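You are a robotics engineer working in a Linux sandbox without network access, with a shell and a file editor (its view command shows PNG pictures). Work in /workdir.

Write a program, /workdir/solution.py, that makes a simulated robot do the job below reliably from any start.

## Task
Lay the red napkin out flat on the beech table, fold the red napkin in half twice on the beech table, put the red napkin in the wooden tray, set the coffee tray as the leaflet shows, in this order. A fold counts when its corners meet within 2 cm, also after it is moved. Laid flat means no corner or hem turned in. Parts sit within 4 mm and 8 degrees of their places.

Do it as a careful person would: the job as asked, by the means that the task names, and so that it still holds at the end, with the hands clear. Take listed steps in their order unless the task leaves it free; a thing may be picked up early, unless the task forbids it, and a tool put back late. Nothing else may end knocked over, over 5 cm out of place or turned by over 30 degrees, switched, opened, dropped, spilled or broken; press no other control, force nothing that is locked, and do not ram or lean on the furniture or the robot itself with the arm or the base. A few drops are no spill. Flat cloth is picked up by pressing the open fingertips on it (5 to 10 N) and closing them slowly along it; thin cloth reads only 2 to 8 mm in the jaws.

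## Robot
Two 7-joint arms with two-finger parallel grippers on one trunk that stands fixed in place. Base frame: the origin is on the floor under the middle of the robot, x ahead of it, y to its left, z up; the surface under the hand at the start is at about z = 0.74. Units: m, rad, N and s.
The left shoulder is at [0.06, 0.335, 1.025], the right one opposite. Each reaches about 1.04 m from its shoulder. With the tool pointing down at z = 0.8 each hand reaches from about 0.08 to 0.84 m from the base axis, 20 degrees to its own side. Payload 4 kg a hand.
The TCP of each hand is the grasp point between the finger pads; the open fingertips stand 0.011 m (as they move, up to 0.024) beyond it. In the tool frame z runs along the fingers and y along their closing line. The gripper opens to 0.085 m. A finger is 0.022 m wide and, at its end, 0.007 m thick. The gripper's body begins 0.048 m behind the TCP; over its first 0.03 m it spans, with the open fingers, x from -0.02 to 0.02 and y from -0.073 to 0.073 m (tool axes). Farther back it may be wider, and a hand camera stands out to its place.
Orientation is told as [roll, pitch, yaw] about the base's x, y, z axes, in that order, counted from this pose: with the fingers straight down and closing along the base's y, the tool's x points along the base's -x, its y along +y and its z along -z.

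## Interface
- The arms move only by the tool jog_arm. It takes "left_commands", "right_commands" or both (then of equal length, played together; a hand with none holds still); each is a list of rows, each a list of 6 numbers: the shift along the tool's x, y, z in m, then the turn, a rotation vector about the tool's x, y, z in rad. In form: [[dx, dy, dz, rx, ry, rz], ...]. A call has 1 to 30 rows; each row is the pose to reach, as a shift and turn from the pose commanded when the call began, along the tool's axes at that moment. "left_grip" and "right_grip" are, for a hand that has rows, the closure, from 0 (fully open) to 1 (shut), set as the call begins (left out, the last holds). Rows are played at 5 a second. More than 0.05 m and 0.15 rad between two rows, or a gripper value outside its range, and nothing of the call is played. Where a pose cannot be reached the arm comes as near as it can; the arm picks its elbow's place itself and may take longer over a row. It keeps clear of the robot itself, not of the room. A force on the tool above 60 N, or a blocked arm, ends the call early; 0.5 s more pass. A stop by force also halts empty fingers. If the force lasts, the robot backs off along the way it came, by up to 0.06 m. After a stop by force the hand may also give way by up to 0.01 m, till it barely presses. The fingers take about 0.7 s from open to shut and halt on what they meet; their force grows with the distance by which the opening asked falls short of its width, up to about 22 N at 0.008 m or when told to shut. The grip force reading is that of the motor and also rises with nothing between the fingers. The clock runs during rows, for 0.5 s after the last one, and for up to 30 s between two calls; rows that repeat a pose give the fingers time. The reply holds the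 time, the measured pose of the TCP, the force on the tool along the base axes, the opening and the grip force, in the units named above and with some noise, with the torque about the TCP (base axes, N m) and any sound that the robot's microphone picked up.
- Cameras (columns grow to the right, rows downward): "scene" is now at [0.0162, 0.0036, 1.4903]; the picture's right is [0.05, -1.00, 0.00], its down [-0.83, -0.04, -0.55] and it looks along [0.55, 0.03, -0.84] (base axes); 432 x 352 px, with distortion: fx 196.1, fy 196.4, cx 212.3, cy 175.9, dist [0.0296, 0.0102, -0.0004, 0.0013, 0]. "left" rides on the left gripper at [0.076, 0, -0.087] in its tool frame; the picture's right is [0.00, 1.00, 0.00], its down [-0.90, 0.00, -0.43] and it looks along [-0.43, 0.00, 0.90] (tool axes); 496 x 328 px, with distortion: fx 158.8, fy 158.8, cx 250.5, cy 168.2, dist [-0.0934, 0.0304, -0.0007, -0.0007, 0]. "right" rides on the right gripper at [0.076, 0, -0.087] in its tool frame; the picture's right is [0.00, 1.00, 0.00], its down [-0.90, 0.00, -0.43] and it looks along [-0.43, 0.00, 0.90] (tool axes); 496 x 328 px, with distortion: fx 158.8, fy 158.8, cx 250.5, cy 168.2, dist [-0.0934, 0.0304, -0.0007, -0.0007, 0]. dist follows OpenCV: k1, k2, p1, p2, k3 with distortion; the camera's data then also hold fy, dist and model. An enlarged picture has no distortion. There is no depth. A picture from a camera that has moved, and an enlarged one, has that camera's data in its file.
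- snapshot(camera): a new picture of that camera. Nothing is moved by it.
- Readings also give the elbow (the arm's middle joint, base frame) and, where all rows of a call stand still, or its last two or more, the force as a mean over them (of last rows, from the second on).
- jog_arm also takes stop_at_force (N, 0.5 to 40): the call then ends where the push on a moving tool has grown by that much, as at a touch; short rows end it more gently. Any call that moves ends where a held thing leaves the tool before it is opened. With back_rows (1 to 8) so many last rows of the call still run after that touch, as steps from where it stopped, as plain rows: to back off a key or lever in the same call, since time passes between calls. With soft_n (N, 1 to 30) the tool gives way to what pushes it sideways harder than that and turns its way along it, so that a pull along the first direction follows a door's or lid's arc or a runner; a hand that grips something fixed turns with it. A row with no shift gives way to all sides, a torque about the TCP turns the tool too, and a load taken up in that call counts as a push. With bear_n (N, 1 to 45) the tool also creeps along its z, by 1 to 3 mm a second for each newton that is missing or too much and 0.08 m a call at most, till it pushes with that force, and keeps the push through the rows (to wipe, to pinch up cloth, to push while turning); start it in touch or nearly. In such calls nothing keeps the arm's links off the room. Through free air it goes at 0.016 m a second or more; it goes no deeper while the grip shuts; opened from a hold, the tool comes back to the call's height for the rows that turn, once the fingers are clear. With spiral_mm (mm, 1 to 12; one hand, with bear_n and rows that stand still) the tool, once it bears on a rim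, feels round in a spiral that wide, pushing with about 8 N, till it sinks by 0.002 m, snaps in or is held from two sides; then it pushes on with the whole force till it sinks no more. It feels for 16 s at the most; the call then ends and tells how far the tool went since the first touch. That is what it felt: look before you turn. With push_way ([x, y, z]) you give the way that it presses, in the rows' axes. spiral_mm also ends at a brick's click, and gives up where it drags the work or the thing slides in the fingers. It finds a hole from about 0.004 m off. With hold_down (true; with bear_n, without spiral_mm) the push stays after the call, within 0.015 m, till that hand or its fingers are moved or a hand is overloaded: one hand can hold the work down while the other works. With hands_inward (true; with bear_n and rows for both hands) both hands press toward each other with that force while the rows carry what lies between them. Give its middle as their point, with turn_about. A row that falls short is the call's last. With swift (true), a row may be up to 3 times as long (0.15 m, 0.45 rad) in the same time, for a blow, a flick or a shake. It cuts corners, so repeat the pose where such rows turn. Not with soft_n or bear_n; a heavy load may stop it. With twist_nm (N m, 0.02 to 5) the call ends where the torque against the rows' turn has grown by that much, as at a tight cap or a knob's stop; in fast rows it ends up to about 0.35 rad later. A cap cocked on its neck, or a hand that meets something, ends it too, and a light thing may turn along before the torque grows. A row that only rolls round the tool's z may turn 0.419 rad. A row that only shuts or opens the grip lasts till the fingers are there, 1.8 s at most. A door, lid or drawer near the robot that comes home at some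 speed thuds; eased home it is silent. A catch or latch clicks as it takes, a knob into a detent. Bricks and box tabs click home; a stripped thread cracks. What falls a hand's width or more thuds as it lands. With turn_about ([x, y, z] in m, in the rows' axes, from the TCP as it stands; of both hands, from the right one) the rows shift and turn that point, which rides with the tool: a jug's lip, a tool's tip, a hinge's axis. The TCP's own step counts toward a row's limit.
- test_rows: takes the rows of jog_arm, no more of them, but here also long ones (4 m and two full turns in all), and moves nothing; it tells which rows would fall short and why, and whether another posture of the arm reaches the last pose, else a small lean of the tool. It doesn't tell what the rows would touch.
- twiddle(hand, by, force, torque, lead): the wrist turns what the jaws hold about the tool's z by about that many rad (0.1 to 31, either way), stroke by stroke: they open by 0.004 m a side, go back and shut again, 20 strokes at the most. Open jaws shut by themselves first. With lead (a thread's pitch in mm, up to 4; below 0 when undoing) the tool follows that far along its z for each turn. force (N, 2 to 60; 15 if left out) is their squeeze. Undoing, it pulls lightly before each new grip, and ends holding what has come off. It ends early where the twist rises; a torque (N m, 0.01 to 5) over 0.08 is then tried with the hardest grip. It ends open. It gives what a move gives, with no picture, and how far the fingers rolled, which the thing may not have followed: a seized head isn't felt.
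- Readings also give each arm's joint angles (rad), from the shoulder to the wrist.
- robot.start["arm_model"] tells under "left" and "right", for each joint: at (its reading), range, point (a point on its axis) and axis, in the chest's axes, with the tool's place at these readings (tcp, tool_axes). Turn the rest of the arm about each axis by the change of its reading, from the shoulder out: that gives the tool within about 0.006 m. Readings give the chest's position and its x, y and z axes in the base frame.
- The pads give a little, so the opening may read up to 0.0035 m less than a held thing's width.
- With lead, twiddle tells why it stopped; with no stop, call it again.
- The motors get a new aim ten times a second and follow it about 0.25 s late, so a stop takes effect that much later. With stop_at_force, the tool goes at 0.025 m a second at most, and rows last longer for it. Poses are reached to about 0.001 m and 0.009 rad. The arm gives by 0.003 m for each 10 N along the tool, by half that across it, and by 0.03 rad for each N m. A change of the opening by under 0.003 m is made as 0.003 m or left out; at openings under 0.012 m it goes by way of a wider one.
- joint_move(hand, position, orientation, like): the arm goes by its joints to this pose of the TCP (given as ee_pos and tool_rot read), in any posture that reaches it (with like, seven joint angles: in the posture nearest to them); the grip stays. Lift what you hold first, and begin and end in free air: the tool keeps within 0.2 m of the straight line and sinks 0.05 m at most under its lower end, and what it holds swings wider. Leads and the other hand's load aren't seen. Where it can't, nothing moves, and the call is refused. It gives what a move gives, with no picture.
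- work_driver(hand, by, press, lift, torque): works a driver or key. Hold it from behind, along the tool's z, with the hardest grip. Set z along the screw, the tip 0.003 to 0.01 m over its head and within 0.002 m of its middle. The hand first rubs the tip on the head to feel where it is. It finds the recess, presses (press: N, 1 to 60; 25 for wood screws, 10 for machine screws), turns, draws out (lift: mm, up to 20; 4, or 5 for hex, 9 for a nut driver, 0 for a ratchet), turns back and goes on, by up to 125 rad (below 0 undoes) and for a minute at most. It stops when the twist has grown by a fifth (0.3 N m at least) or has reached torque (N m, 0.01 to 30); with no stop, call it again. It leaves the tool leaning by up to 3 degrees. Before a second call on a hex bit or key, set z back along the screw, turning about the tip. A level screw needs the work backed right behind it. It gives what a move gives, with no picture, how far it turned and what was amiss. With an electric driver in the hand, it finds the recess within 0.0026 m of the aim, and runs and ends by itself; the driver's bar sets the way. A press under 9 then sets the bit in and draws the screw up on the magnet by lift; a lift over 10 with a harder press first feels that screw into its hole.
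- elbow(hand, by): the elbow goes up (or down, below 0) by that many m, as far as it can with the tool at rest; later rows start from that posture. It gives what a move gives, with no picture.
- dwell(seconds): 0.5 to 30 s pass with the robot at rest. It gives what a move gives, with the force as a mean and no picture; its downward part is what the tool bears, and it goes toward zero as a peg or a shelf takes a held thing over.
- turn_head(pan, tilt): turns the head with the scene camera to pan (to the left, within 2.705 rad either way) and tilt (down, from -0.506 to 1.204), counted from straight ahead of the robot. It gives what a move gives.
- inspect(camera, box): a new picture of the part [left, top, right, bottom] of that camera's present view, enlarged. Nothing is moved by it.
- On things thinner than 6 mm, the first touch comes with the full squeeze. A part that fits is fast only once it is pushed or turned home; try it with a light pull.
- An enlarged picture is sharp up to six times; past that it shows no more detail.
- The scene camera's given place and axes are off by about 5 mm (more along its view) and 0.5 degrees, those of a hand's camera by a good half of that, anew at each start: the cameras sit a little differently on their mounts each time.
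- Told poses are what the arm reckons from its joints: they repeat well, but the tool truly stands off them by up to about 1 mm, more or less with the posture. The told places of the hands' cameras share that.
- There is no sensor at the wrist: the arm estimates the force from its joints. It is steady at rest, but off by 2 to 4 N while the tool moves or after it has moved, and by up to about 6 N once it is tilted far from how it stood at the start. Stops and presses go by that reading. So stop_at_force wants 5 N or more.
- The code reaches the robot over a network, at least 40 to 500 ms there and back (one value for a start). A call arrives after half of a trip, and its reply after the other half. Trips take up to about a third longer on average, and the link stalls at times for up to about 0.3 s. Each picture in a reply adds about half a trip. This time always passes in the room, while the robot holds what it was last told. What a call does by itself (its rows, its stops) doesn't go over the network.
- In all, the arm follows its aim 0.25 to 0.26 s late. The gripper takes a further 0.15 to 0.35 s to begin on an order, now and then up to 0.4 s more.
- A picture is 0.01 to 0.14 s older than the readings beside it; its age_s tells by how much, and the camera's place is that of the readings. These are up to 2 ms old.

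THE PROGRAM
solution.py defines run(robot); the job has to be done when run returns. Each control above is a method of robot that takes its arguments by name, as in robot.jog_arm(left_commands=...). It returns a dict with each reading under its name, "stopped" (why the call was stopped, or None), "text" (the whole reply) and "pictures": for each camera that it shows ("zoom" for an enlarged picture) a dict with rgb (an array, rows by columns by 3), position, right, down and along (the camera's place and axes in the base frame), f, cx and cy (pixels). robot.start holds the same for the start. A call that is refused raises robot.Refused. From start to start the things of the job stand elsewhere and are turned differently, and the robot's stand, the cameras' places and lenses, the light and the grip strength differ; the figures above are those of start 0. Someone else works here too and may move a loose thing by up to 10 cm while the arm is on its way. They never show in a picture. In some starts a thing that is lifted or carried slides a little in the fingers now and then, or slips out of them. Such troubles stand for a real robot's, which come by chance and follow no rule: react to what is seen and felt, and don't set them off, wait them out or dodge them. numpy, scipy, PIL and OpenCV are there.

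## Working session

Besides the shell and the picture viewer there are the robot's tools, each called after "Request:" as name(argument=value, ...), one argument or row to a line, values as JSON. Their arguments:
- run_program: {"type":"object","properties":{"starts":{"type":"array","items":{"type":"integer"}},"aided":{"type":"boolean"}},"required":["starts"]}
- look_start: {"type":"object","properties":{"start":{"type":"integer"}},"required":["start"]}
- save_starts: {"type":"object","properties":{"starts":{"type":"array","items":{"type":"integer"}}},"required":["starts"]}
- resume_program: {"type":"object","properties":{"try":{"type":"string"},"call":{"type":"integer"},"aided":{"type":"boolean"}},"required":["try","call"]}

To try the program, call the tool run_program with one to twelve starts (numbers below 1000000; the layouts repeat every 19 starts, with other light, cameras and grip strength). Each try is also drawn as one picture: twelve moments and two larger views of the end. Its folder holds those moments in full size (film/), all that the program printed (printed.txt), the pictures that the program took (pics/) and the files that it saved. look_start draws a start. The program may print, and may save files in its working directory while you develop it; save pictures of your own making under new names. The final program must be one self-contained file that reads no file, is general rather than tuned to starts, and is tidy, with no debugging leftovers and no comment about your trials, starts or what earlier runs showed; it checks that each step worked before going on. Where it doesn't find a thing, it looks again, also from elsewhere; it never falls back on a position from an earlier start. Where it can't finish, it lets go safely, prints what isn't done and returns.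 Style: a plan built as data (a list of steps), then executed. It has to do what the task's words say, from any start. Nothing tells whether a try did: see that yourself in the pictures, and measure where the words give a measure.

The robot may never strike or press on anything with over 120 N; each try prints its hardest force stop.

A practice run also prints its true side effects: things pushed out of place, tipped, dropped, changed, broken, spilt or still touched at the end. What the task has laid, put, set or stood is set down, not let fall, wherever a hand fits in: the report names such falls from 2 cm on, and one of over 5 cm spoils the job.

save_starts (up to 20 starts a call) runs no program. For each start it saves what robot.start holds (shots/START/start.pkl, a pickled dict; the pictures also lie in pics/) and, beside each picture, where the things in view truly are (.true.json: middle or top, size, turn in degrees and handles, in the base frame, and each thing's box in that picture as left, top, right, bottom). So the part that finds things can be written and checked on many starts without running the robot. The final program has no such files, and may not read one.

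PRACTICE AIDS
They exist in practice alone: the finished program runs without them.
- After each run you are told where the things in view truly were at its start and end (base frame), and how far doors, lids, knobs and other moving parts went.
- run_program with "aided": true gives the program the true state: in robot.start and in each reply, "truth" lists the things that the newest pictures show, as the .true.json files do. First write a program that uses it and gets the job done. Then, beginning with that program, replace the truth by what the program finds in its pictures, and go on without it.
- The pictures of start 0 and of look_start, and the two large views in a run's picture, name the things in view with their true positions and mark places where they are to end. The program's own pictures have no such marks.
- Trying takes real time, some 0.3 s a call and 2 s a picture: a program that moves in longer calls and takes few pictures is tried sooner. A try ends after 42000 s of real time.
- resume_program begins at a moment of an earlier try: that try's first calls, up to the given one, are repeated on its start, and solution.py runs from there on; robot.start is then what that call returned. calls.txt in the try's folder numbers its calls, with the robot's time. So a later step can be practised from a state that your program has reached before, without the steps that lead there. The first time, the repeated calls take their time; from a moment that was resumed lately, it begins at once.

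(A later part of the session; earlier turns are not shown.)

View /tmp/m.png

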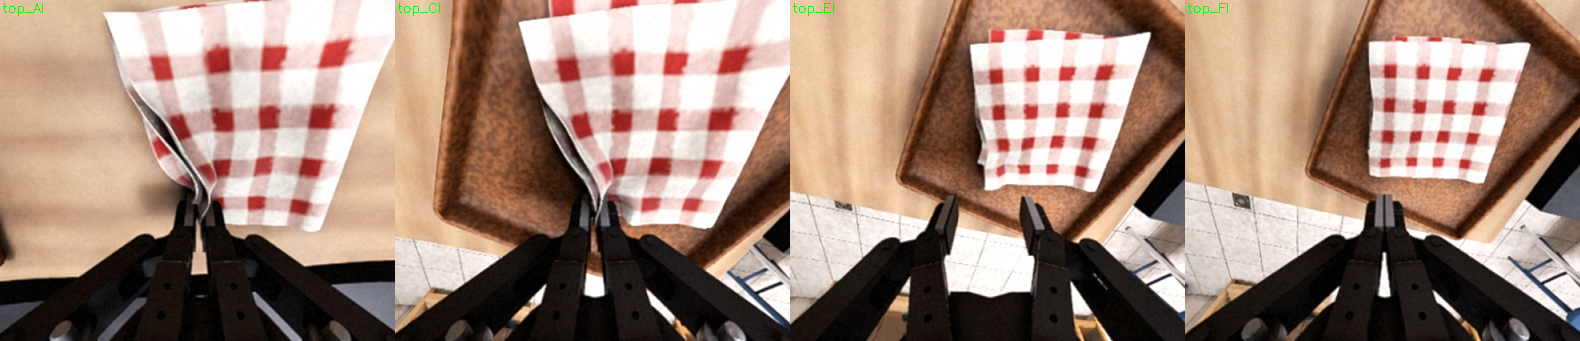

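```bash
cd /workdir; ls runs | tr '\n' ' '; echo; cat dev/x0.py dev/x1.py; cat dev/wrap.py; cat dev/n1.py
```

```text
002_start0 003_start0 003_start11 003_start2 003_start6 004_start0 004_start10 004_start12 004_start14 004_start2 004_start3 004_start4 004_start5 004_start7 004_start9 005_start0 005_start1 005_start10 005_start11 005_start13 005_start16 005_start17 005_start2 005_start3 005_start5 005_start8 005_start9 006_start11 007_start0 007_start1 007_start10 007_start11 007_start15 007_start16 007_start18 007_start2 007_start3 007_start5 007_start8 007_start9 008_start11 009_start11 010_start11 011_start11 012_start11 013_start11 014_start11 015_start100 015_start102 015_start103 015_start104 015_start105 015_start106 015_start109 015_start111 015_start95 015_start97 015_start98 015_start99 016_start19 016_start21 016_start22 016_start23 016_start25 016_start26 016_start28 016_start30 016_start31 016_start33 016_start34 016_start37 017_start33 018_start33 019_start33 020_start33 021_start33 022_start33 023_start33 024_start33 025_start33 026_start33 027_start33 028_start33 029_start33 030_start33 
X=np.array([1.0,0]); Y=np.array([0,1.0])
def C3(): return np.array(TRUTH['red napkin']['own_corners'])
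def peek(job,tag,hands=('right',),scene=False):
    rig=job.rig
    for h in hands:
        P=rig.snapshot(h); cv2.imwrite('top_%s%s.png'%(tag,h[0]),cv2.resize(P.rgb[:,60:440,::-1],None,fx=1.3,fy=1.3,interpolation=cv2.INTER_CUBIC))
    if scene or not hands:
        c=np.array(TRUTH['red napkin']['centre']); P=rig.enlarge('scene',c+0.16*np.array([(1,1,0),(1,-1,0),(-1,1,0),(-1,-1,0)])); cv2.imwrite('top_%ss.png'%tag,P.rgb[...,::-1])
    truth(tag); C=C3(); print(tag,(1000*(C-[0,0,0.74])).round().astype(int).tolist(),'gaps %.1f %.1f'%(1000*rig.gap('left'),1000*rig.gap('right')),apart()[-1])
def setup(robot):
    job=Job(Spy(robot)); log('START',_time.time()); rig=job.rig
    rig.camera_error['left'][:3]=(-.0008,-.0005,.0048); rig.camera_error['right'][:3]=(-.001,.0002,-.0033); rig.camera_error['scene'][:3]=(-.010,0,0)
    room=job.room=Room.__new__(Room); room.front,room.left=0.206,0.546
    room.things={'crockery tray':Box((.528,-.398),np.radians(-76),(.27,.19)),'wooden tray':Box((.376,.39),np.radians(-104),(.245,.245)),'leaflet':Box((.741,-.134),np.radians(-80),(.42,.2)),'coffee tray':Box((.304,-.362),np.radians(-84),(.25,.15))}
    rig.snapshot('scene')
    if 'wooden tray' in TRUTH: room.things['wooden tray'].centre=np.array(TRUTH['wooden tray']['centre'][:2])
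    return job
def run(robot):
    job=setup(robot)
    try: body(job)
    except Exception: log(_tb.format_exc()); print(_tb.format_exc()[-400:])
    log('END',_time.time())
def scoop2(job,edge,outward,lean,force,depth=0.046):
    rig=job.rig; op=depth+0.008
    pinch = Pinch(edge - (depth - op / 2) * outward, np.pi + wrap(heading(outward) + np.pi / 2, np.pi), op, lean * outward)
    rig.move({"left": pinch.tool("left", 0.03)},{'left':op}, speed=0.2)
    rig.move({"left": pinch.tool("left", 0.004)}, speed=0.08)
    rig.stay(["left"], rows=6, bear_n=force)
    for gap in op * np.array([2, 1, 0]) / 3:
        rig.move({"left": shifted(rig.aim["left"], xy=-op / 6 * outward)}, {"left": gap}, speed=0.02, bear_n=force)
    return pinch.spot - op / 2 * outward
def body(job):
    rig=job.rig; h='left'; rig.aim[h][5]=3.12
    tray=job.room.things['wooden tray']; tray.centre=np.array([0.375,0.388]); line=unit(np.pi/2-0.02)
    tips=scoop2(job,np.array([0.2964,0.159]),line,LEAN,FORCE); peek(job,'A',(h,))
    straight = heading(tray.centre - tips)
    travel = straight + np.clip(wrap(tray.yaw + np.pi / 4 - straight, np.pi / 2), -0.25, 0.35)
    end, yaw = tray.centre + 0.055 * unit(travel + 0.15), travel + np.pi / 4
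    path = [fingertips_at(tips + 0.03 * line, 0.78, heading(line) + np.pi / 2 - 0.15)]
    path += [fingertips_at(end - back * unit(travel), z, yaw)
             for back, z in ((0.2, 0.79), (0.1, 0.79), (0.04, 0.775), (0.0, TRAY_FLOOR_Z + 0.011))]
    lead_left(job, path, speed=0.1, spin=0.5, rest=1); peek(job,'C',(h,))
    outward = unit(yaw - np.pi / 2)
    for gap in (0.016, 0.032, 0.048):
        rig.move({"left": shifted(rig.aim["left"], xy=0.008 * outward)}, {"left": gap}, speed=0.025, go_on=True)
    rig.move({"left": shifted(rig.aim["left"], 0.06)}, speed=0.12, go_on=True); peek(job,'E',(h,))
    iron(job, end + SCOOP_DEPTH * outward, outward, yaw, TRAY_FLOOR_Z); peek(job,'F',(h,))
    print('along',((C3()[:,:2]-end)@outward*1000).round())
LEAN,FORCE=0.035,10


# ================================================================ development harness
import time as _time, pickle as _pickle, traceback as _tb
_LOG=open('log.txt','a')
def log(*a): print(' '.join(map(str,a)).replace(', ',',').replace('-0.0,','0,').replace('0.0,','0,').replace('[0.','[.').replace(',0.',',.').replace('-0.','-.'),file=_LOG,flush=True)
def r3(v,n=3): return np.round(np.asarray(v,float),n).tolist()
TRUTH={}
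class Spy:
    def __init__(s,robot):
        s.r=robot; s.Refused=robot.Refused; s.n=0; s.start=robot.start; s.note(s.start)
        if 'left_ee_pos' not in s.start: s.start=s.dwell(seconds=0.5)
    def note(s,o):
        for t in (o.get('truth') or []): TRUTH[t['name']]=t
    def __getattr__(s,name):
        f=getattr(s.r,name)
        def call(**k):
            t=_time.time(); o=f(**k); s.n+=1; s.note(o)
            if name in('snapshot','inspect'): log('#%d'%s.n,name,k.get('camera')); return o
            hs=[h for h in HANDS if h+'_commands' in k or k.get('hand')==h]
            opts={a:b for a,b in k.items() if not a.endswith('commands') and a not in('like',)}
            log('#%d'%s.n,name[:4],len(k.get(hs[0]+'_commands',[])) if hs else '',{a:(round(b,2) if isinstance(b,float) else b) for a,b in opts.items()},'t',o.get('time'),o.get('stopped') or '',
                *['%s %s %s F%s gap %s q%s'%(h[0].upper(),r3(o[h+'_ee_pos']),r3(o[h+'_tool_rot'],2),r3(o[h+'_contact_force'],0),o[h+'_finger_gap'],r3(o[h+'_joint angles'],1)) for h in hs if h+'_ee_pos' in o])
            ex=[l for l in o['text'].split('\n') if l and not l.startswith(('left_','right_','time','chest','head','left joints','right joints'))]
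            if ex: log('    ',ex)
            return o
        return call
def ip(p): return tuple(int(round(float(v))) for v in p)
_PIC=[0]; _LAST={}; LIMIT=[1e9]
class TimeUp(Exception): pass
def save_cloth(c,tag,pinches=()):
    n=TRUTH.get('red napkin'); o=draw_cloth(c,n and n['own_corners'],'%s %s'%(tag,n['lies_open'] if n else ''))
    for h,p in pinches:
        col=(0,255,0) if h=='left' else (255,255,0); a=unit(p.ridge); b=unit(p.ridge+np.pi/2)*p.opening/2
        for sg in(1,-1): cv2.line(o,ip(c.view.pixel(p.spot+sg*b-0.011*a)),ip(c.view.pixel(p.spot+sg*b+0.011*a)),col,3)
    cv2.imwrite('top_%s.png'%tag,o)
def apart():
    C=np.array(TRUTH['red napkin']['own_corners']); return sorted(int(1000*length(a[:2]-b[:2])) for a,b in itertools.combinations(C,2))
def truth(tag):
    n=TRUTH.get('red napkin')
    if n: log('TRUE',tag,n['lies_open'],n['top_z'],n['own_corners'],apart())
def _describe(job,c,word):
    log(word,_LAST['tag'],'call',job.rig.robot.n,'t',job.rig.reply['time'],'area %.3f hem %.2f'%(c.area/NAPKIN**2,c.hem.mean()),'sides',r3(c.sides()),'bulge %.3f'%c.bulge(),'blunt',(1000*c.blunted()).round().astype(int).tolist(),'corners',[(r3(k.xy),round(k.score,2),k.parity) for k in c.corners])
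    truth(_LAST['tag']); save_cloth(c,_LAST['tag'])
_look=look_at_napkin
def look_at_napkin(job):
    c=_look(job); _PIC[0]+=1; _LAST['tag']='%02d'%_PIC[0]
    _describe(job,c,'LOOK')
    if job.rig.reply['time']>LIMIT[0] or job.misses>7: raise TimeUp()
    return c
_approach=approach
def approach(job,cloth,pinches):
    log('TAKE',{h:(('corner' if getattr(p,'corner',None) else 'hem' if getattr(p,'hems',None) else 'fold'),r3(p.spot),round(np.degrees(p.ridge)),round(p.opening,3)) for h,p in pinches.items()})
    save_cloth(cloth,_LAST['tag'],pinches.items()); before={h:p.spot.copy() for h,p in pinches.items()}
    o=_approach(job,cloth,pinches); log('NEAR',o,{h:r3(1000*(p.spot-before[h]),1) for h,p in pinches.items()}); return o
_shift_to=Cloth.shift_to
def shift_to(self,other,xy):
    o=_shift_to(self,other,xy); log('  like %.2f'%o[1]); return o
Cloth.shift_to=shift_to
_plan=plan_spread
def _say(s,t): log('PLAN n',len(s.holds),'by_hem',s.by_hem,'way',s.way,'turn %.2f span %.3f widest %.3f cost %.2f cpu %.1f'%(s.turn,s.span,s.widest,s.cost,_time.process_time()-t),'OVER'*s.turn_over); return s
def plan_spread(job,cloth,last_hem,one_handed):
    t=_time.process_time(); return _say(_plan(job,cloth,last_hem,one_handed),t)
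_over=plan_turning_over
def plan_turning_over(job,cloth):
    t=_time.process_time(); return _say(_over(job,cloth),t)
_into=look_into_tray
def look_into_tray(job):
    c=_into(job); _PIC[0]+=1; _LAST['tag']='%02d'%_PIC[0]
    if c.found: _describe(job,c,'INTO')
    return c
_shortfall=shortfall
def shortfall(a,b):
    o=_shortfall(a,b); log('SHORT',r3(1000*o,1)); return o
_home=draw_page_home
def draw_page_home(job,*a):
    _home(job,*a); truth('page')
def run(robot):
    job=Job(Spy(robot)); log('START',_time.time()); LIMIT[0]=420
    try:
        survey(job); log('ROOM',job.room.front,job.room.left,{n:(r3(b.centre),round(np.degrees(b.yaw))) for n,b in job.room.things.items()},{c:r3(1000*e,1) for c,e in job.rig.camera_error.items()})
        make_room(job); log('SIDES',job.room.free_sides())
        for rnd in range(5):
            try:
                flatten(job); log('STEP flat'); print('flat',int(job.rig.reply['time']),TRUTH.get('red napkin',{}).get('lies_open'),end='; ')
                LIMIT[0]=max(LIMIT[0],job.rig.reply['time']+130)
                fold_once(job); log('STEP fold1'); print('fold1',apart()[:2],end='; ')
                fold_again(job); log('STEP fold2'); print('fold2',apart()[-1],end='; ')
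                put_away(job); log('STEP tray'); print('tray',apart()[-1],end='; ')
                return_wooden_tray(job); look_into_tray(job); print('end',apart()[-1],int(job.rig.reply['time'])); break
            except StepFailed as e:
                log('FAILED',e); print(e,apart(),end='; '); LIMIT[0]=420
    except TimeUp: print('time up')
    except StepFailed as e: print(e)
    except Exception: log(_tb.format_exc()); print(_tb.format_exc()[-300:])
    log('END',_time.time())
```

```bash
cd /workdir; for r in 018 019 020 021 022 023 024; do for d in runs/${r}_*; do echo "=== $d"; awk '/^def body|^def run/{p=1} p' $d/solution.py | tail -32 | cut -c1-190; tail -14 $d/log.txt | cut -c1-260; done; done | head -330
```

```text
=== runs/018_start33
def run(robot):
    job=setup(robot)
    try: body(job)
    except Exception: log(_tb.format_exc()); print(_tb.format_exc()[-400:])
    log('END',_time.time())
def quarter(job,guess):
    cloth=look_at_napkin(job); middle,forward,leftward=axes_across(cloth)
    out=max((forward,-forward,leftward,-leftward),key=lambda v:v@guess)
    return cloth,cloth.edge_towards(middle,out),out
def hang(job,guess,centre,way,floor,tag,inner=0.046,yaw=None,back=0.0):
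    rig=job.rig; cloth,edge,out=quarter(job,guess)
    yaw=np.pi/2+wrap(heading(out),np.pi) if yaw is None else yaw
    if yaw<0.8: yaw+=np.pi
    tip=scoop(job,cloth,{'left':edge},{'left':out},{'left':yaw},{'left':np.zeros(2)},inner=inner)['left']; peek(job,tag+'1',('left',))
    follow(job,[{'left':fingertips_at(tip-b*out,z,yaw)} for b,z in((0.02,0.80),(0.06,0.875))],speed=0.15,rest=1); peek(job,tag+'2',())
    yaw+=wrap(heading(way)-heading(out))
    follow(job,[{'left':within_reach('left',fingertips_at(centre+a*way,z,yaw))} for a,z in((-0.16,0.875),(-0.15,0.85),(-0.08,0.815),(-0.02,0.785),(0.025,floor+0.007))],speed=0.12,spin=0.5,re
    peek(job,tag+'3',('left',))
    rig.stay(['left'],rows=2,bear_n=4)
    for gap in (0.018,0.036,0.054): rig.move({'left':shifted(rig.aim['left'],xy=(0.009-back)*way)},{'left':gap},speed=0.025,go_on=True,bear_n=4)
    rig.move({'left':shifted(rig.aim['left'],0.1)},speed=0.12,go_on=True); peek(job,tag+'4',('left',))
def body(job):
    hang(job,-Y,np.array([0.37,0.03]),-Y,0.74,'H')
    t=TRUTH['wooden tray']; way=-unit(np.pi/2+wrap(np.radians(t['yaw']),np.pi/2))
    hang(job,-Y,np.array(t['centre'][:2]),way,0.745,'T')
#31 inspect scene
TRUE T2 0.07 0.901 [[.299,.086,.792],[.304,.086,.781],[.307,.049,.755],[.325,.056,.761]] [5,19,36,37,37,39]
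#32 jog_ 30 {} t 212.5  L [.375,.394,.796] [0,0,2.92] F[0,1.0,-.0] gap 0.0043 q[-.5,.5,-.3,2.2,.4,.4,.0]
#33 jog_ 3 {} t 213.6  L [.367,.366,.775] [0,0,2.92] F[0,1.0,3.0] gap 0.0043 q[-.3,.6,-.3,2.3,.4,.3,-.1]
#34 snapshot left
TRUE T3 0.23 0.778 [[.317,.458,.768],[.323,.468,.766],[.316,.495,.757],[.329,.472,.746]] [7,11,18,26,27,37]
#35 jog_ 2 {'bear_n': 4} t 214.7  L [.368,.366,.774] [0,0,2.92] F[0,1.0,2.0] gap 0.0043 q[-.3,.6,-.3,2.3,.4,.3,-.1]
#36 jog_ 2 {'bear_n': 4,'left_grip': 0.79} t 216.1  L [.366,.357,.774] [0,0,2.92] F[0,0,2.0] gap 0.0185 q[-.3,.6,-.2,2.3,.4,.3,-.1]
#37 jog_ 2 {'bear_n': 4,'left_grip': 0.58} t 217.6  L [.364,.348,.772] [0,0,2.92] F[-1.0,0,2.0] gap 0.0363 q[-.2,.6,-.2,2.3,.4,.3,-.1]
#38 jog_ 2 {'bear_n': 4,'left_grip': 0.36} t 219.1  L [.362,.34,.772] [0,0,2.92] F[0,1.0,2.0] gap 0.0545 q[-.2,.6,-.2,2.3,.4,.3,-.2]
#39 jog_ 5 {} t 220.8  L [.362,.339,.872] [0,0,2.92] F[0,0,.0] gap 0.0545 q[-.4,.3,-.4,2.2,.2,.7,.0]
#40 snapshot left
TRUE T4 0.26 0.771 [[.316,.452,.765],[.322,.462,.762],[.316,.488,.746],[.33,.472,.745]] [11,12,21,24,26,35]
END 1798681975.5153341
=== runs/019_start33
    try: body(job)
    except Exception: log(_tb.format_exc()); print(_tb.format_exc()[-400:])
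    log('END',_time.time())
def quarter(job,guess):
    cloth=look_at_napkin(job); middle,forward,leftward=axes_across(cloth)
    out=max((forward,-forward,leftward,-leftward),key=lambda v:v@guess)
    return cloth,cloth.edge_towards(middle,out),out
def hang(job,guess,centre,way,floor,tag,inner=0.046,yaw=None,back=0.0):
    rig=job.rig; cloth,edge,out=quarter(job,guess)
    yaw=np.pi/2+wrap(heading(out),np.pi) if yaw is None else yaw
    if yaw<0.8: yaw+=np.pi
    tip=scoop(job,cloth,{'left':edge},{'left':out},{'left':yaw},{'left':np.zeros(2)},inner=inner)['left']; peek(job,tag+'1',('left',))
    follow(job,[{'left':fingertips_at(tip-b*out,z,yaw)} for b,z in((0.02,0.80),(0.06,0.875))],speed=0.15,rest=1); peek(job,tag+'2',())
    yaw+=wrap(heading(way)-heading(out))
    follow(job,[{'left':within_reach('left',fingertips_at(centre+a*way,z,yaw))} for a,z in((-0.16,0.875),(-0.15,0.85),(-0.08,0.815),(-0.02,0.785),(0.025,floor+0.007))],speed=0.12,spin=0.5,re
    peek(job,tag+'3',('left',))
    rig.stay(['left'],rows=2,bear_n=4)
    for gap in (0.018,0.036,0.054): rig.move({'left':shifted(rig.aim['left'],xy=(0.009-back)*way)},{'left':gap},speed=0.025,go_on=True,bear_n=4)
    rig.move({'left':shifted(rig.aim['left'],0.1)},speed=0.12,go_on=True); peek(job,tag+'4',('left',))
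def body(job):
    rig=job.rig
    L,R,line,w=strip(); yaw=heading(w)+np.pi; h='left'
    tip=scoop(job,None,{h:R+0.074*w},{h:-line},{h:yaw},{h:np.zeros(2)})[h]; peek(job,'B',(h,))
    half=length(L-R)/2-0.046
    def one(s,z,lean): return {h:fingertips_at(tip+(half+s)*line,z,yaw,lean*line)}
    follow(job,[one(-0.08,0.785,0),one(-0.04,0.82,0.1),one(0,0.83,0.25)],speed=0.12,rest=1); peek(job,'C',(h,),True)
    follow(job,[one(0.04,0.82,0.45),one(0.08,0.785,0.65),one(0.098,0.757,0.8)],speed=0.12,rest=1); peek(job,'D',(h,))
    up=np.append(-line*np.cos(0.8),np.sin(0.8))
    for g in (0.025,0.05): rig.move({h:shifted(rig.aim[h],0.0125*up[2],0.0125*up[:2])},{h:g},speed=0.03,go_on=True)
    peek(job,'E',(h,))
    rig.move({h:[shifted(rig.aim[h],0.003,line*0.04)]},speed=0.06,go_on=True); peek(job,'F',(h,))
    rig.move({h:[shifted(rig.aim[h],0.08,line*0.01)]},speed=0.15,go_on=True); peek(job,'G',(h,),True)
#13 snapshot left
TRUE D 0.27 0.789 [[.325,.088,.788],[.303,.092,.789],[.283,.149,.742],[.283,.147,.741]] [2,22,58,60,72,74]
#14 jog_ 3 {'left_grip': 0.71} t 158.2  L [.356,.105,.78] [.79,0,-3.13] F[-2.0,1.0,-1.0] gap 0.0257 q[.5,1.0,.7,2.4,-1.6,1.4,1.6]
#15 jog_ 3 {'left_grip': 0.41} t 159.4  L [.356,.097,.789] [.79,0,-3.13] F[-3.0,1.0,-1.0] gap 0.0505 q[.6,.9,.7,2.4,-1.6,1.4,1.5]
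#16 snapshot left
TRUE E 0.27 0.785 [[.299,.115,.778],[.292,.119,.785],[.283,.149,.742],[.283,.147,.741]] [2,8,29,31,35,37]
#17 jog_ 4 {} t 160.8  L [.356,.137,.792] [.79,0,-3.13] F[-3.0,0,-1.0] gap 0.0505 q[.5,.9,.8,2.4,-1.5,1.4,1.6]
#18 snapshot left
TRUE F 0.27 0.764 [[.297,.137,.75],[.291,.149,.747],[.283,.149,.742],[.283,.147,.741]] [2,8,8,13,17,18]
#19 jog_ 3 {} t 162.1  L [.356,.147,.872] [.79,0,-3.13] F[-1.0,2.0,2.0] gap 0.0505 q[.5,.7,.9,2.4,-1.3,1.4,1.4]
#20 snapshot left
#21 inspect scene
TRUE G 0.27 0.764 [[.297,.137,.75],[.291,.149,.747],[.283,.149,.742],[.283,.147,.741]] [2,8,8,13,17,18]
END 1798682742.9690983
=== runs/020_start33
def run(robot):
    job=setup(robot)
    try: body(job)
    except Exception: log(_tb.format_exc()); print(_tb.format_exc()[-400:])
    log('END',_time.time())
def quarter(job,guess):
    cloth=look_at_napkin(job); middle,forward,leftward=axes_across(cloth)
    out=max((forward,-forward,leftward,-leftward),key=lambda v:v@guess)
    return cloth,cloth.edge_towards(middle,out),out
def hang(job,guess,centre,way,floor,tag,inner=0.046,yaw=None,back=0.0):
    rig=job.rig; cloth,edge,out=quarter(job,guess)
    yaw=np.pi/2+wrap(heading(out),np.pi) if yaw is None else yaw
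    if yaw<0.8: yaw+=np.pi
    tip=scoop(job,cloth,{'left':edge},{'left':out},{'left':yaw},{'left':np.zeros(2)},inner=inner)['left']; peek(job,tag+'1',('left',))
    follow(job,[{'left':fingertips_at(tip-b*out,z,yaw)} for b,z in((0.02,0.80),(0.06,0.875))],speed=0.15,rest=1); peek(job,tag+'2',())
    yaw+=wrap(heading(way)-heading(out))
    follow(job,[{'left':within_reach('left',fingertips_at(centre+a*way,z,yaw))} for a,z in((-0.16,0.875),(-0.15,0.85),(-0.08,0.815),(-0.02,0.785),(0.025,floor+0.007))],speed=0.12,spin=0.5,re
    peek(job,tag+'3',('left',))
    rig.stay(['left'],rows=2,bear_n=4)
    for gap in (0.018,0.036,0.054): rig.move({'left':shifted(rig.aim['left'],xy=(0.009-back)*way)},{'left':gap},speed=0.025,go_on=True,bear_n=4)
    rig.move({'left':shifted(rig.aim['left'],0.1)},speed=0.12,go_on=True); peek(job,tag+'4',('left',))
def iron(job,edge,line,yaw,tag,z=0.749):
    rig=job.rig; h='left'
    rig.dash({h:fingertips_at(edge-0.062*line,0.81,yaw)},{h:0.0})
    rig.move({h:[fingertips_at(edge-0.062*line,z,yaw),fingertips_at(edge-0.014*line,z,yaw)]},speed=0.08,rest=1); peek(job,tag+'1',(h,))
    rig.stay([h],rows=5,bear_n=8); peek(job,tag+'2',(h,))
    rig.move({h:shifted(rig.aim[h],0.1)},speed=0.15); peek(job,tag+'3',(h,))
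def body(job):
    iron(job,np.array([0.357,0.148]),Y,np.pi,'I')
    t=TRUTH['wooden tray']; way=-unit(np.pi/2+wrap(np.radians(t['yaw']),np.pi/2))
    hang(job,-Y,np.array(t['centre'][:2]),way,0.745,'T')
#19 inspect scene
TRUE T2 0.09 0.906 [[.276,.129,.788],[.284,.126,.764],[.299,.092,.761],[.308,.092,.757]] [8,9,37,41,43,48]
#20 jog_ 30 {} t 191.7  L [.371,.379,.786] [0,0,2.92] F[0,0,.0] gap 0.0026 q[.5,.7,.9,2.3,-.9,.6,1.4]
#21 jog_ 2 {} t 192.7  L [.368,.364,.776] [0,0,2.92] F[0,1.0,3.0] gap 0.0026 q[.5,.7,.8,2.3,-1.0,.6,1.4]
#22 snapshot left
TRUE T3 0.22 0.785 [[.317,.469,.747],[.328,.486,.746],[.314,.483,.746],[.378,.471,.746]] [14,14,20,52,61,65]
#23 jog_ 2 {'bear_n': 4} t 193.7  L [.368,.364,.775] [0,0,2.92] F[0,0,3.0] gap 0.0026 q[.5,.7,.8,2.3,-1.0,.6,1.4]
#24 jog_ 2 {'bear_n': 4,'left_grip': 0.79} t 195.2  L [.366,.355,.775] [0,0,2.92] F[0,0,3.0] gap 0.0182 q[.5,.7,.8,2.3,-1.0,.6,1.3]
#25 jog_ 2 {'bear_n': 4,'left_grip': 0.58} t 196.6  L [.364,.347,.774] [0,0,2.92] F[-1.0,0,1.0] gap 0.0356 q[.5,.7,.8,2.3,-1.0,.6,1.3]
#26 jog_ 2 {'bear_n': 4,'left_grip': 0.36} t 197.6  L [.362,.338,.774] [0,0,2.92] F[0,0,1.0] gap 0.0535 q[.6,.7,.8,2.3,-1.0,.5,1.3]
#27 jog_ 5 {} t 199.1  L [.361,.338,.873] [0,0,2.92] F[-1.0,0,1.0] gap 0.0535 q[.9,.4,1.2,2.2,-.6,.8,.9]
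#28 snapshot left
TRUE T4 0.25 0.775 [[.316,.467,.747],[.328,.484,.746],[.314,.481,.746],[.377,.468,.746]] [14,14,20,51,61,64]
END 1798683693.19187
=== runs/021_start33
    follow(job,[{'left':fingertips_at(tip-b*out,z,yaw)} for b,z in((0.02,0.80),(0.06,0.875))],speed=0.15,rest=1); peek(job,tag+'2',())
    yaw+=wrap(heading(way)-heading(out))
    follow(job,[{'left':within_reach('left',fingertips_at(centre+a*way,z,yaw))} for a,z in((-0.16,0.875),(-0.15,0.85),(-0.08,0.815),(-0.02,0.785),(0.025,floor+0.007))],speed=0.12,spin=0.5,re
    peek(job,tag+'3',('left',))
    rig.stay(['left'],rows=2,bear_n=4)
    for gap in (0.018,0.036,0.054): rig.move({'left':shifted(rig.aim['left'],xy=(0.009-back)*way)},{'left':gap},speed=0.025,go_on=True,bear_n=4)
    rig.move({'left':shifted(rig.aim['left'],0.1)},speed=0.12,go_on=True); peek(job,tag+'4',('left',))
def iron(job,edge,line,yaw,tag,z=0.749):
    rig=job.rig; h='left'
    rig.dash({h:fingertips_at(edge-0.062*line,0.81,yaw)},{h:0.0})
    rig.move({h:[fingertips_at(edge-0.062*line,z,yaw),fingertips_at(edge-0.014*line,z,yaw)]},speed=0.08,rest=1); peek(job,tag+'1',(h,))
    rig.stay([h],rows=5,bear_n=8); peek(job,tag+'2',(h,))
    rig.move({h:shifted(rig.aim[h],0.1)},speed=0.15); peek(job,tag+'3',(h,))
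def tow(job,K,left,fwd,tag,aside=0.02,z=0.79,inner=0.046):
    rig=job.rig; h='left'; yaw=heading(fwd)+np.pi
    tip=scoop(job,None,{h:K+aside*fwd},{h:left},{h:yaw},{h:np.zeros(2)},inner=inner)[h]; peek(job,tag+'1',(h,))
    t=TRUTH['wooden tray']; c=np.array(t['centre'][:2]); ty=wrap(np.radians(t['yaw']),np.pi/2)
    diag=heading(left)+np.pi/4
    last=np.pi/2+ty+0.3
    end=c+0.058*unit(last)
    mid=end-0.2*unit(last)
    print('path',r3(tip),r3(mid),r3(end))
    follow(job,[{h:fingertips_at(tip+0.03*left,z-0.01,yaw-0.15)},{h:fingertips_at(mid,z,yaw+last-diag)}],speed=0.1,spin=0.5,rest=1); peek(job,tag+'2',(h,))
    yaw+=last-diag
    follow(job,[{h:fingertips_at(end-0.1*unit(last),z,yaw)}],speed=0.1,rest=1); peek(job,tag+'3',(h,))
    follow(job,[{h:fingertips_at(end-0.04*unit(last),z-0.015,yaw)},{h:fingertips_at(end,0.756,yaw)}],speed=0.1,rest=1); peek(job,tag+'4',(h,))
    out=unit(yaw-np.pi/2)
    for gap in (0.018,0.036,0.054): rig.move({h:shifted(rig.aim[h],xy=0.009*out)},{h:gap},speed=0.025,go_on=True)
    peek(job,tag+'5',(h,))
    rig.move({h:shifted(rig.aim[h],0.1)},speed=0.12,go_on=True); peek(job,tag+'6',(h,))
def body(job):
    tow(job,np.array([0.286,0.15]),Y,X,'T')
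#12 snapshot left
TRUE T3 0.2 0.813 [[.368,.356,.798],[.366,.358,.79],[.363,.36,.792],[.362,.362,.784]] [2,2,3,5,6,8]
#13 jog_ 8 {} t 185.3  L [.37,.445,.778] [0,0,2.43] F[0,-2.0,.0] gap 0.005 q[.4,.8,1.1,2.3,-1.1,.8,2.2]
#14 snapshot left
TRUE T4 0.21 0.78 [[.361,.456,.764],[.359,.458,.756],[.357,.46,.758],[.355,.461,.75]] [2,2,2,5,5,7]
#15 jog_ 2 {'left_grip': 0.79} t 186.4  L [.376,.452,.778] [0,0,2.43] F[-2.0,-1.0,1.0] gap 0.0182 q[.4,.8,1.1,2.2,-1.1,.8,2.2]
#16 jog_ 2 {'left_grip': 0.58} t 187.8  L [.382,.459,.778] [0,0,2.43] F[-1.0,1.0,1.0] gap 0.036 q[.3,.8,1.1,2.2,-1.1,.8,2.2]
#17 jog_ 2 {'left_grip': 0.36} t 188.8  L [.389,.466,.778] [0,0,2.43] F[-1.0,0,3.0] gap 0.0541 q[.3,.8,1.1,2.2,-1.1,.9,2.2]
#18 snapshot left
TRUE T5 0.23 0.768 [[.381,.481,.749],[.38,.485,.746],[.371,.478,.749],[.372,.481,.746]] [3,4,8,9,10,11]
#19 jog_ 5 {} t 190.6  L [.389,.466,.878] [0,0,2.43] F[1.0,1.0,2.0] gap 0.0541 q[.5,.7,1.4,2.1,-.8,1.0,2.0]
#20 snapshot left
TRUE T6 0.23 0.768 [[.381,.481,.749],[.38,.485,.746],[.371,.478,.749],[.372,.481,.746]] [3,4,8,9,10,11]
END 1798684513.1501226
=== runs/022_start33
    try: body(job)
    except Exception: log(_tb.format_exc()); print(_tb.format_exc()[-400:])
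    log('END',_time.time())
def quarter(job,guess):
    cloth=look_at_napkin(job); middle,forward,leftward=axes_across(cloth)
    out=max((forward,-forward,leftward,-leftward),key=lambda v:v@guess)
    return cloth,cloth.edge_towards(middle,out),out
def hang(job,guess,centre,way,floor,tag,inner=0.046,yaw=None,back=0.0):
    rig=job.rig; cloth,edge,out=quarter(job,guess)
    yaw=np.pi/2+wrap(heading(out),np.pi) if yaw is None else yaw
    if yaw<0.8: yaw+=np.pi
    tip=scoop(job,cloth,{'left':edge},{'left':out},{'left':yaw},{'left':np.zeros(2)},inner=inner)['left']; peek(job,tag+'1',('left',))
    follow(job,[{'left':fingertips_at(tip-b*out,z,yaw)} for b,z in((0.02,0.80),(0.06,0.875))],speed=0.15,rest=1); peek(job,tag+'2',())
    yaw+=wrap(heading(way)-heading(out))
    follow(job,[{'left':within_reach('left',fingertips_at(centre+a*way,z,yaw))} for a,z in((-0.16,0.875),(-0.15,0.85),(-0.08,0.815),(-0.02,0.785),(0.025,floor+0.007))],speed=0.12,spin=0.5,re
    peek(job,tag+'3',('left',))
    rig.stay(['left'],rows=2,bear_n=4)
    for gap in (0.018,0.036,0.054): rig.move({'left':shifted(rig.aim['left'],xy=(0.009-back)*way)},{'left':gap},speed=0.025,go_on=True,bear_n=4)
    rig.move({'left':shifted(rig.aim['left'],0.1)},speed=0.12,go_on=True); peek(job,tag+'4',('left',))
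def iron(job,edge,line,yaw,tag,z=0.749):
    rig=job.rig; h='left'
    rig.dash({h:fingertips_at(edge-0.062*line,0.81,yaw)},{h:0.0})
    rig.move({h:[fingertips_at(edge-0.062*line,z,yaw),fingertips_at(edge-0.014*line,z,yaw)]},speed=0.08,rest=1); peek(job,tag+'1',(h,))
    rig.stay([h],rows=5,bear_n=8); peek(job,tag+'2',(h,))
    rig.move({h:shifted(rig.aim[h],0.1)},speed=0.15); peek(job,tag+'3',(h,))
def body(job):
    job.tray_shift=np.array([0,0.10])
    fold_again(job); print('fold2',apart())
    try: put_away(job)
    except StepFailed as e: print(e)
    print('tray',apart())
    return_wooden_tray(job); look_into_tray(job); print('end',apart())
    try: body(job)
         ~~~~^^^^^
  File "solution.py",line 2096,in body
    fold_again(job); print('fold2',apart())
    ~~~~~~~~~~^^^^^
  File "solution.py",line 1315,in fold_again
    iron(job,crease + (radius + SCOOP_DEPTH) * line,line,yaw,TABLE_Z)
    ~~~~^^^^^^^^^^^^^^^^^^^^^^^^^^^^^^^^^^^^^^^^^^^^^^^^^^^^^^^^^^^^^^^^^
  File "solution.py",line 2091,in iron
    rig.move({h:[fingertips_at(edge-.062*line,z,yaw),fingertips_at(edge-.014*line,z,yaw)]},speed=0.08,rest=1); peek(job,tag+'1',(h,))
                                                                                                                          ~~~^~~~
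TypeError: unsupported operand type(s) for +: 'float' and 'str'

END 1798686491.3630826
=== runs/023_start33
def run(robot):
    job=setup(robot)
    try: body(job)
    except Exception: log(_tb.format_exc()); print(_tb.format_exc()[-400:])
    log('END',_time.time())
def body(job):
    job.tray_shift=np.array([0,0.10])
    fold_again(job); print('fold2',apart())
    try: put_away(job)
    except StepFailed as e: print(e)
    print('tray',apart())
    return_wooden_tray(job); look_into_tray(job); print('end',apart())
#54 jog_ 6 {} t 227.6  L [.401,.501,.81] [0,0,2.91] F[0,0,2.0] gap 0.0452 q[-.2,.5,.3,2.1,-.3,.6,1.0]
#55 jog_ 6 {'stop_at_force': 8} t 229.4  L [.401,.501,.78] [0,0,2.91] F[0,0,3.0] gap 0.0452 q[-.3,.6,.3,2.1,-.3,.5,1.0]
#56 jog_ 1 {'left_grip': 1.0} t 230.9  L [.401,.501,.78] [0,0,2.91] F[0,0,4.0] gap 0.0059 q[-.3,.6,.3,2.1,-.3,.5,1.0]
#57 jog_ 5 {} t 232.5  L [.402,.401,.779] [0,0,2.91] F[0,3.0,1.0] gap 0.0059 q[0,.6,.3,2.2,-.4,.4,.8]
#58 jog_ 1 {'left_grip': 0.53} t 233.8  L [.402,.401,.779] [0,0,2.91] F[0,2.0,.0] gap 0.0399 q[0,.6,.3,2.2,-.4,.4,.8]
#59 jog_ 2 {} t 235.0  L [.402,.401,.86] [0,0,2.91] F[0,2.0,.0] gap 0.0399 q[.1,.4,.4,2.1,-.2,.7,.7]
#60 jog_ 5 {'swift': True} t 236.7  L [.374,.347,1.059] [0,-.01,1.57] F[-1.0,-1.0,1.0] gap 0.0399 q[.1,0,.2,1.8,0,1.3,1.6]
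#61 snapshot left
#62 jog_ 2 {'swift': True} t 238.0  L [.374,.344,1.059] [0,-.01,1.58] F[-1.0,-1.0,1.0] gap 0.0399 q[.1,0,.2,1.8,0,1.3,1.6]
#63 snapshot left
#64 inspect left
INTO 07 call 64 t 238.0 area 0.265 hem 0.50 sides [.15,.153,.153,.145] bulge 0.009 blunt [0,2,2,3] corners []
TRUE 07 0.26 0.764 [[.404,.36,.754],[.407,.36,.755],[.418,.364,.747],[.418,.367,.746]] [2,3,11,13,14,15]
END 1798687642.101701
=== runs/024_start33
def run(robot):
    job=setup(robot)
    try: body(job)
    except Exception: log(_tb.format_exc()); print(_tb.format_exc()[-400:])
    log('END',_time.time())
def drag(job,xy,way,force,tag):
    rig=job.rig; h='left'
    rig.dash({h:fingertips_at(xy,0.80,np.pi)},{h:0.0}); rig.move({h:fingertips_at(xy,0.750,np.pi)},speed=0.12)
    rig.move({h:[rig.aim[h]]*4+[shifted(rig.aim[h],xy=way)]},speed=0.03,rest=1,bear_n=force); peek(job,tag+'a',(h,))
    rig.move({h:shifted(rig.aim[h],0.11)},speed=0.15); peek(job,tag+'b',(h,))
def body(job):
    rig=job.rig
    drag(job,np.array([0.352,0.09]),0.018*Y,5,'A')
    drag(job,np.array([0.31,0.10]),0.012*Y,5,'B')
    drag(job,np.array([0.352,0.10]),-0.012*Y,5,'C')
#11 snapshot left
TRUE Ba 0.27 0.759 [[.284,.141,.746],[.287,.148,.745],[.285,.164,.743],[.285,.162,.741]] [2,7,14,16,21,23]
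#12 jog_ 4 {} t 185.9  L [.31,.112,.877] [0,0,-3.14] F[0,1.0,.0] gap 0.0 q[.7,.3,0,2.1,0,.7,-.7]
#13 snapshot left
TRUE Bb 0.27 0.759 [[.285,.14,.748],[.287,.148,.743],[.285,.164,.742],[.286,.162,.741]] [2,8,14,16,22,23]
#14 jog_ 2 {'swift': True,'left_grip': 1.0} t 187.2  L [.351,.1,.823] [0,0,3.14] F[1.0,1.0,1.0] gap 0.0 q[.7,.5,0,2.1,0,.6,-.6]
#15 jog_ 3 {} t 188.5  L [.352,.1,.774] [0,0,3.14] F[1.0,2.0,3.0] gap 0.0 q[.7,.6,0,2.1,0,.4,-.6]
#16 jog_ 7 {'bear_n': 5} t 190.4  L [.351,.088,.77] [0,0,3.14] F[1.0,1.0,1.0] gap 0.0 q[.7,.6,0,2.1,0,.4,-.6]
#17 snapshot left
TRUE Ca 0.27 0.759 [[.285,.14,.748],[.287,.148,.743],[.285,.164,.742],[.286,.162,.741]] [2,8,14,16,22,23]
#18 jog_ 4 {} t 191.9  L [.351,.088,.881] [0,0,3.14] F[-1.0,0,-.0] gap 0.0 q[.7,.4,0,2.0,0,.8,-.7]
#19 snapshot left
TRUE Cb 0.27 0.759 [[.285,.14,.748],[.287,.148,.743],[.285,.164,.742],[.286,.162,.741]] [2,8,14,16,22,23]
END 1798688652.3221648
```

```bash
cd /workdir; for r in 008 009 010 011 012 013 014 017; do for d in runs/${r}_*; do echo "=== $d"; grep -E "^TRUE|STEP|FAILED" $d/log.txt | tail -12 | cut -c1-200; done; done; for d in runs/016_*; do echo "== $d"; grep -E "STEP|FAILED" $d/log.txt | tr '\n' ';'; echo; done
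```

```text
=== runs/008_start11
TRUE Ar [[0.286, -0.115, 0.749], [0.284, 0.178, 0.743], [0.283, 0.178, 0.742], [0.283, -0.115, 0.741]] 0.749
TRUE A3 [[0.286, -0.115, 0.749], [0.284, 0.178, 0.743], [0.283, 0.178, 0.742], [0.283, -0.115, 0.741]] 0.749
TRUE Bh [[0.286, -0.115, 0.749], [0.284, 0.178, 0.743], [0.283, 0.178, 0.742], [0.283, -0.115, 0.741]] 0.749
TRUE B1 [[0.286, -0.115, 0.749], [0.284, 0.178, 0.743], [0.283, 0.178, 0.742], [0.283, -0.115, 0.741]] 0.749
TRUE B2 [[0.286, -0.115, 0.749], [0.284, 0.178, 0.743], [0.283, 0.178, 0.742], [0.283, -0.115, 0.741]] 0.749
TRUE Br [[0.286, -0.115, 0.749], [0.284, 0.178, 0.743], [0.283, 0.178, 0.742], [0.283, -0.115, 0.741]] 0.749
TRUE B3 [[0.286, -0.115, 0.749], [0.284, 0.178, 0.743], [0.283, 0.178, 0.742], [0.283, -0.115, 0.741]] 0.749
TRUE Ch [[0.286, -0.115, 0.749], [0.284, 0.178, 0.743], [0.283, 0.178, 0.742], [0.283, -0.115, 0.741]] 0.749
TRUE C1 [[0.286, -0.115, 0.749], [0.284, 0.178, 0.743], [0.283, 0.178, 0.742], [0.283, -0.115, 0.741]] 0.749
TRUE C2 [[0.286, -0.115, 0.749], [0.284, 0.178, 0.743], [0.283, 0.178, 0.742], [0.283, -0.115, 0.741]] 0.749
TRUE C3 [[0.286, -0.115, 0.749], [0.284, 0.178, 0.743], [0.283, 0.178, 0.742], [0.283, -0.115, 0.741]] 0.749
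TRUE C4 [[0.286, -0.115, 0.749], [0.284, 0.178, 0.743], [0.283, 0.178, 0.742], [0.283, -0.115, 0.741]] 0.749
=== runs/009_start11
TRUE Ar [[.284,-.116,.745],[.284,.178,.744],[.283,.181,.743],[.282,-.111,.741]] 0.747
TRUE A3 [[.284,-.116,.745],[.284,.178,.744],[.283,.181,.743],[.282,-.111,.741]] 0.747
TRUE Bh [[.284,-.116,.745],[.284,.178,.744],[.283,.181,.743],[.282,-.111,.741]] 0.747
TRUE B1 [[.286,.017,.791],[.307,.049,.789],[.354,.104,.745],[.384,-.025,.741]] 0.939
TRUE B2 [[.285,-.039,.741],[.287,-.039,.742],[.322,.111,.741],[.34,.03,.74]] 0.795
TRUE Br [[.285,-.04,.741],[.286,-.04,.742],[.322,.111,.741],[.34,.03,.74]] 0.795
TRUE B3 [[.285,-.04,.741],[.286,-.04,.742],[.322,.111,.741],[.34,.03,.74]] 0.795
TRUE Ch [[.285,-.04,.741],[.286,-.04,.742],[.322,.111,.741],[.34,.03,.74]] 0.795
TRUE C1 [[.346,.003,.791],[.333,-.005,.797],[.361,.107,.741],[.389,.021,.741]] 0.95
TRUE C2 [[.337,.429,.753],[.35,.401,.753],[.314,.485,.747],[.255,.453,.758]] 0.788
TRUE C3 [[.336,.43,.753],[.348,.401,.753],[.314,.485,.747],[.255,.453,.758]] 0.788
TRUE C4 [[.336,.43,.753],[.348,.401,.753],[.314,.485,.747],[.255,.453,.758]] 0.788
=== runs/010_start11
TRUE E1 [[.296,-.094,.753],[.296,.189,.741],[.353,.185,.741],[.304,-.073,.741]] 0.763
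TRUE E2 [[.286,-.085,.744],[.28,.165,.741],[.34,.179,.741],[.309,-.08,.741]] 0.76
TRUE E2 [[.286,-.085,.744],[.28,.165,.741],[.34,.179,.741],[.309,-.08,.741]] 0.76
TRUE E3 [[.31,.046,.749],[.291,.045,.784],[.417,.096,.743],[.399,0,.741]] 0.911
TRUE E3 [[.311,.049,.749],[.292,.048,.782],[.417,.096,.743],[.399,0,.741]] 0.911
TRUE E4 [[.272,-.13,.741],[.282,-.103,.741],[.424,-.027,.741],[.417,-.073,.74]] 0.837
TRUE C0 [[.272,-.13,.741],[.282,-.103,.741],[.424,-.027,.741],[.417,-.073,.74]] 0.837
TRUE C1 [[.272,-.131,.742],[.284,-.103,.741],[.422,-.025,.741],[.417,-.075,.74]] 0.814
TRUE C2 [[.271,-.135,.742],[.287,-.102,.741],[.405,-.033,.741],[.414,-.08,.74]] 0.812
TRUE C3 [[.268,-.133,.743],[.339,-.088,.751],[.422,-.049,.759],[.418,-.084,.741]] 0.845
TRUE C4 [[.284,.31,.743],[.388,.483,.757],[.425,.459,.746],[.459,.294,.741]] 0.786
TRUE C5 [[.284,.31,.743],[.388,.483,.757],[.425,.459,.746],[.459,.294,.741]] 0.786
=== runs/011_start11
TRUE E1 [[.292,-.113,.745],[.292,.177,.744],[.291,.18,.743],[.291,-.108,.741]] 0.748
TRUE E2 [[.291,-.093,.745],[.301,.162,.741],[.306,.172,.744],[.291,-.091,.741]] 0.764
TRUE E2 [[.291,-.093,.745],[.301,.162,.741],[.306,.172,.744],[.291,-.091,.741]] 0.764
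TRUE E3 [[.302,.006,.767],[.302,.034,.772],[.33,.047,.741],[.34,.038,.741]] 0.914
=== runs/012_start11
TRUE E2 [[.28,-.07,.745],[.286,.142,.741],[.29,.153,.744],[.279,-.067,.741]] 0.773
TRUE E25 [[.282,-.062,.746],[.283,.14,.741],[.289,.153,.744],[.281,-.058,.741]] 0.802
TRUE E3 [[.285,.008,.77],[.292,.029,.757],[.299,.028,.741],[.288,.033,.769]] 0.906
=== runs/013_start11
TRUE E2 [[.283,-.084,.745],[.289,.151,.744],[.29,.157,.744],[.281,-.08,.741]] 0.771
TRUE E3 [[.281,.001,.78],[.29,.026,.778],[.295,.028,.761],[.281,.026,.778]] 0.922
TRUE E35 [[.281,-.03,.748],[.285,-.021,.741],[.295,-.04,.742],[.283,-.028,.741]] 0.78
TRUE E4 [[.281,-.03,.749],[.285,-.021,.741],[.295,-.04,.742],[.283,-.028,.741]] 0.755
TRUE C0 [[.281,-.03,.749],[.285,-.021,.741],[.295,-.04,.742],[.283,-.028,.741]] 0.755
TRUE C1 [[.281,-.033,.749],[.285,-.024,.741],[.295,-.043,.741],[.282,-.031,.741]] 0.763
TRUE C2 [[.277,-.032,.748],[.281,-.023,.741],[.289,-.043,.741],[.278,-.03,.741]] 0.77
TRUE C3 [[.28,-.021,.789],[.292,.024,.777],[.287,.015,.77],[.285,.013,.786]] 0.915
TRUE C35 [[.329,.392,.754],[.334,.388,.746],[.331,.384,.751],[.327,.398,.751]] 0.779
TRUE C4 [[.328,.397,.754],[.335,.39,.746],[.331,.386,.751],[.327,.401,.75]] 0.771
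TRUE C5 [[.328,.397,.754],[.335,.39,.746],[.331,.386,.751],[.327,.401,.75]] 0.771
=== runs/014_start11
TRUE E2 [[.287,-.092,.745],[.289,.156,.743],[.291,.164,.744],[.286,-.09,.741]] 0.762
TRUE E3 [[.298,.006,.762],[.287,.027,.776],[.32,.041,.741],[.344,.021,.741]] 0.914
TRUE E35 [[.304,-.047,.743],[.274,-.016,.75],[.351,-.063,.751],[.373,-.061,.745]] 0.771
TRUE E4 [[.304,-.047,.743],[.274,-.016,.75],[.351,-.064,.751],[.372,-.061,.745]] 0.767
TRUE C0 [[.304,-.047,.743],[.274,-.016,.75],[.351,-.064,.751],[.372,-.061,.745]] 0.767
TRUE C2 [[.315,-.01,.753],[.279,.004,.755],[.334,-.034,.744],[.348,-.036,.746]] 0.788
TRUE C3 [[.306,.005,.821],[.305,.018,.787],[.33,.03,.773],[.343,.027,.774]] 0.886
TRUE C35 [[.357,.426,.751],[.357,.452,.746],[.378,.462,.745],[.388,.456,.746]] 0.797
TRUE C4 [[.348,.397,.752],[.359,.451,.746],[.379,.458,.745],[.392,.442,.746]] 0.784
TRUE C5 [[.348,.397,.752],[.359,.451,.746],[.379,.458,.745],[.392,.442,.746]] 0.784
=== runs/017_start33
TRUE 01 0.99 0.748 [[.533,-.146,.743],[.241,-.155,.741],[.237,.14,.741],[.529,.146,.743]] [292,292,292,295,411,416]
TRUE 02 0.52 0.751 [[.286,-.15,.741],[.286,-.15,.743],[.283,.146,.742],[.283,.145,.741]] [0,1,295,295,296,296]
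TRUE A 0.52 0.751 [[.286,-.15,.741],[.286,-.15,.743],[.283,.146,.742],[.283,.145,.741]] [0,1,295,295,296,296]
TRUE B 0.44 0.76 [[.292,-.105,.743],[.295,-.105,.744],[.282,.146,.742],[.283,.145,.741]] [1,3,250,250,251,251]
TRUE C 0.31 0.844 [[.29,-.003,.829],[.293,-.002,.831],[.282,.146,.742],[.283,.145,.741]] [1,3,147,148,148,149]
TRUE D 0.27 0.767 [[.289,.093,.754],[.292,.094,.756],[.282,.146,.742],[.283,.145,.741]] [1,3,51,52,52,53]
TRUE E 0.27 0.77 [[.289,.079,.761],[.29,.09,.747],[.283,.148,.747],[.285,.148,.741]] [2,11,58,58,69,69]
TRUE F 0.26 0.763 [[.286,.128,.758],[.29,.115,.757],[.288,.16,.742],[.288,.16,.741]] [0,13,32,32,45,45]
TRUE G 0.26 0.763 [[.286,.128,.758],[.29,.115,.757],[.288,.16,.742],[.288,.16,.741]] [0,13,32,32,45,45]
== runs/016_start19

== runs/016_start21
STEP flat;STEP fold1;STEP fold2 (0.072,.008,10);
== runs/016_start22

== runs/016_start23

== runs/016_start25
STEP flat;FAILED the first fold is not true;STEP flat;STEP fold1;STEP fold2 (0.064,.016,10);
== runs/016_start26

== runs/016_start28
STEP flat;STEP fold1;FAILED the second fold is not true;STEP fold2 (0.072,.0245,10);STEP square;
== runs/016_start30

== runs/016_start31
STEP flat;STEP fold1;STEP fold2 (0.072,.0245,10);STEP square;FAILED the wooden tray is not to be seen;
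== runs/016_start33
STEP flat;FAILED the first fold is not true;
== runs/016_start34
STEP flat;STEP fold1;STEP fold2 (0.072,.008,10);STEP square;
== runs/016_start37
```

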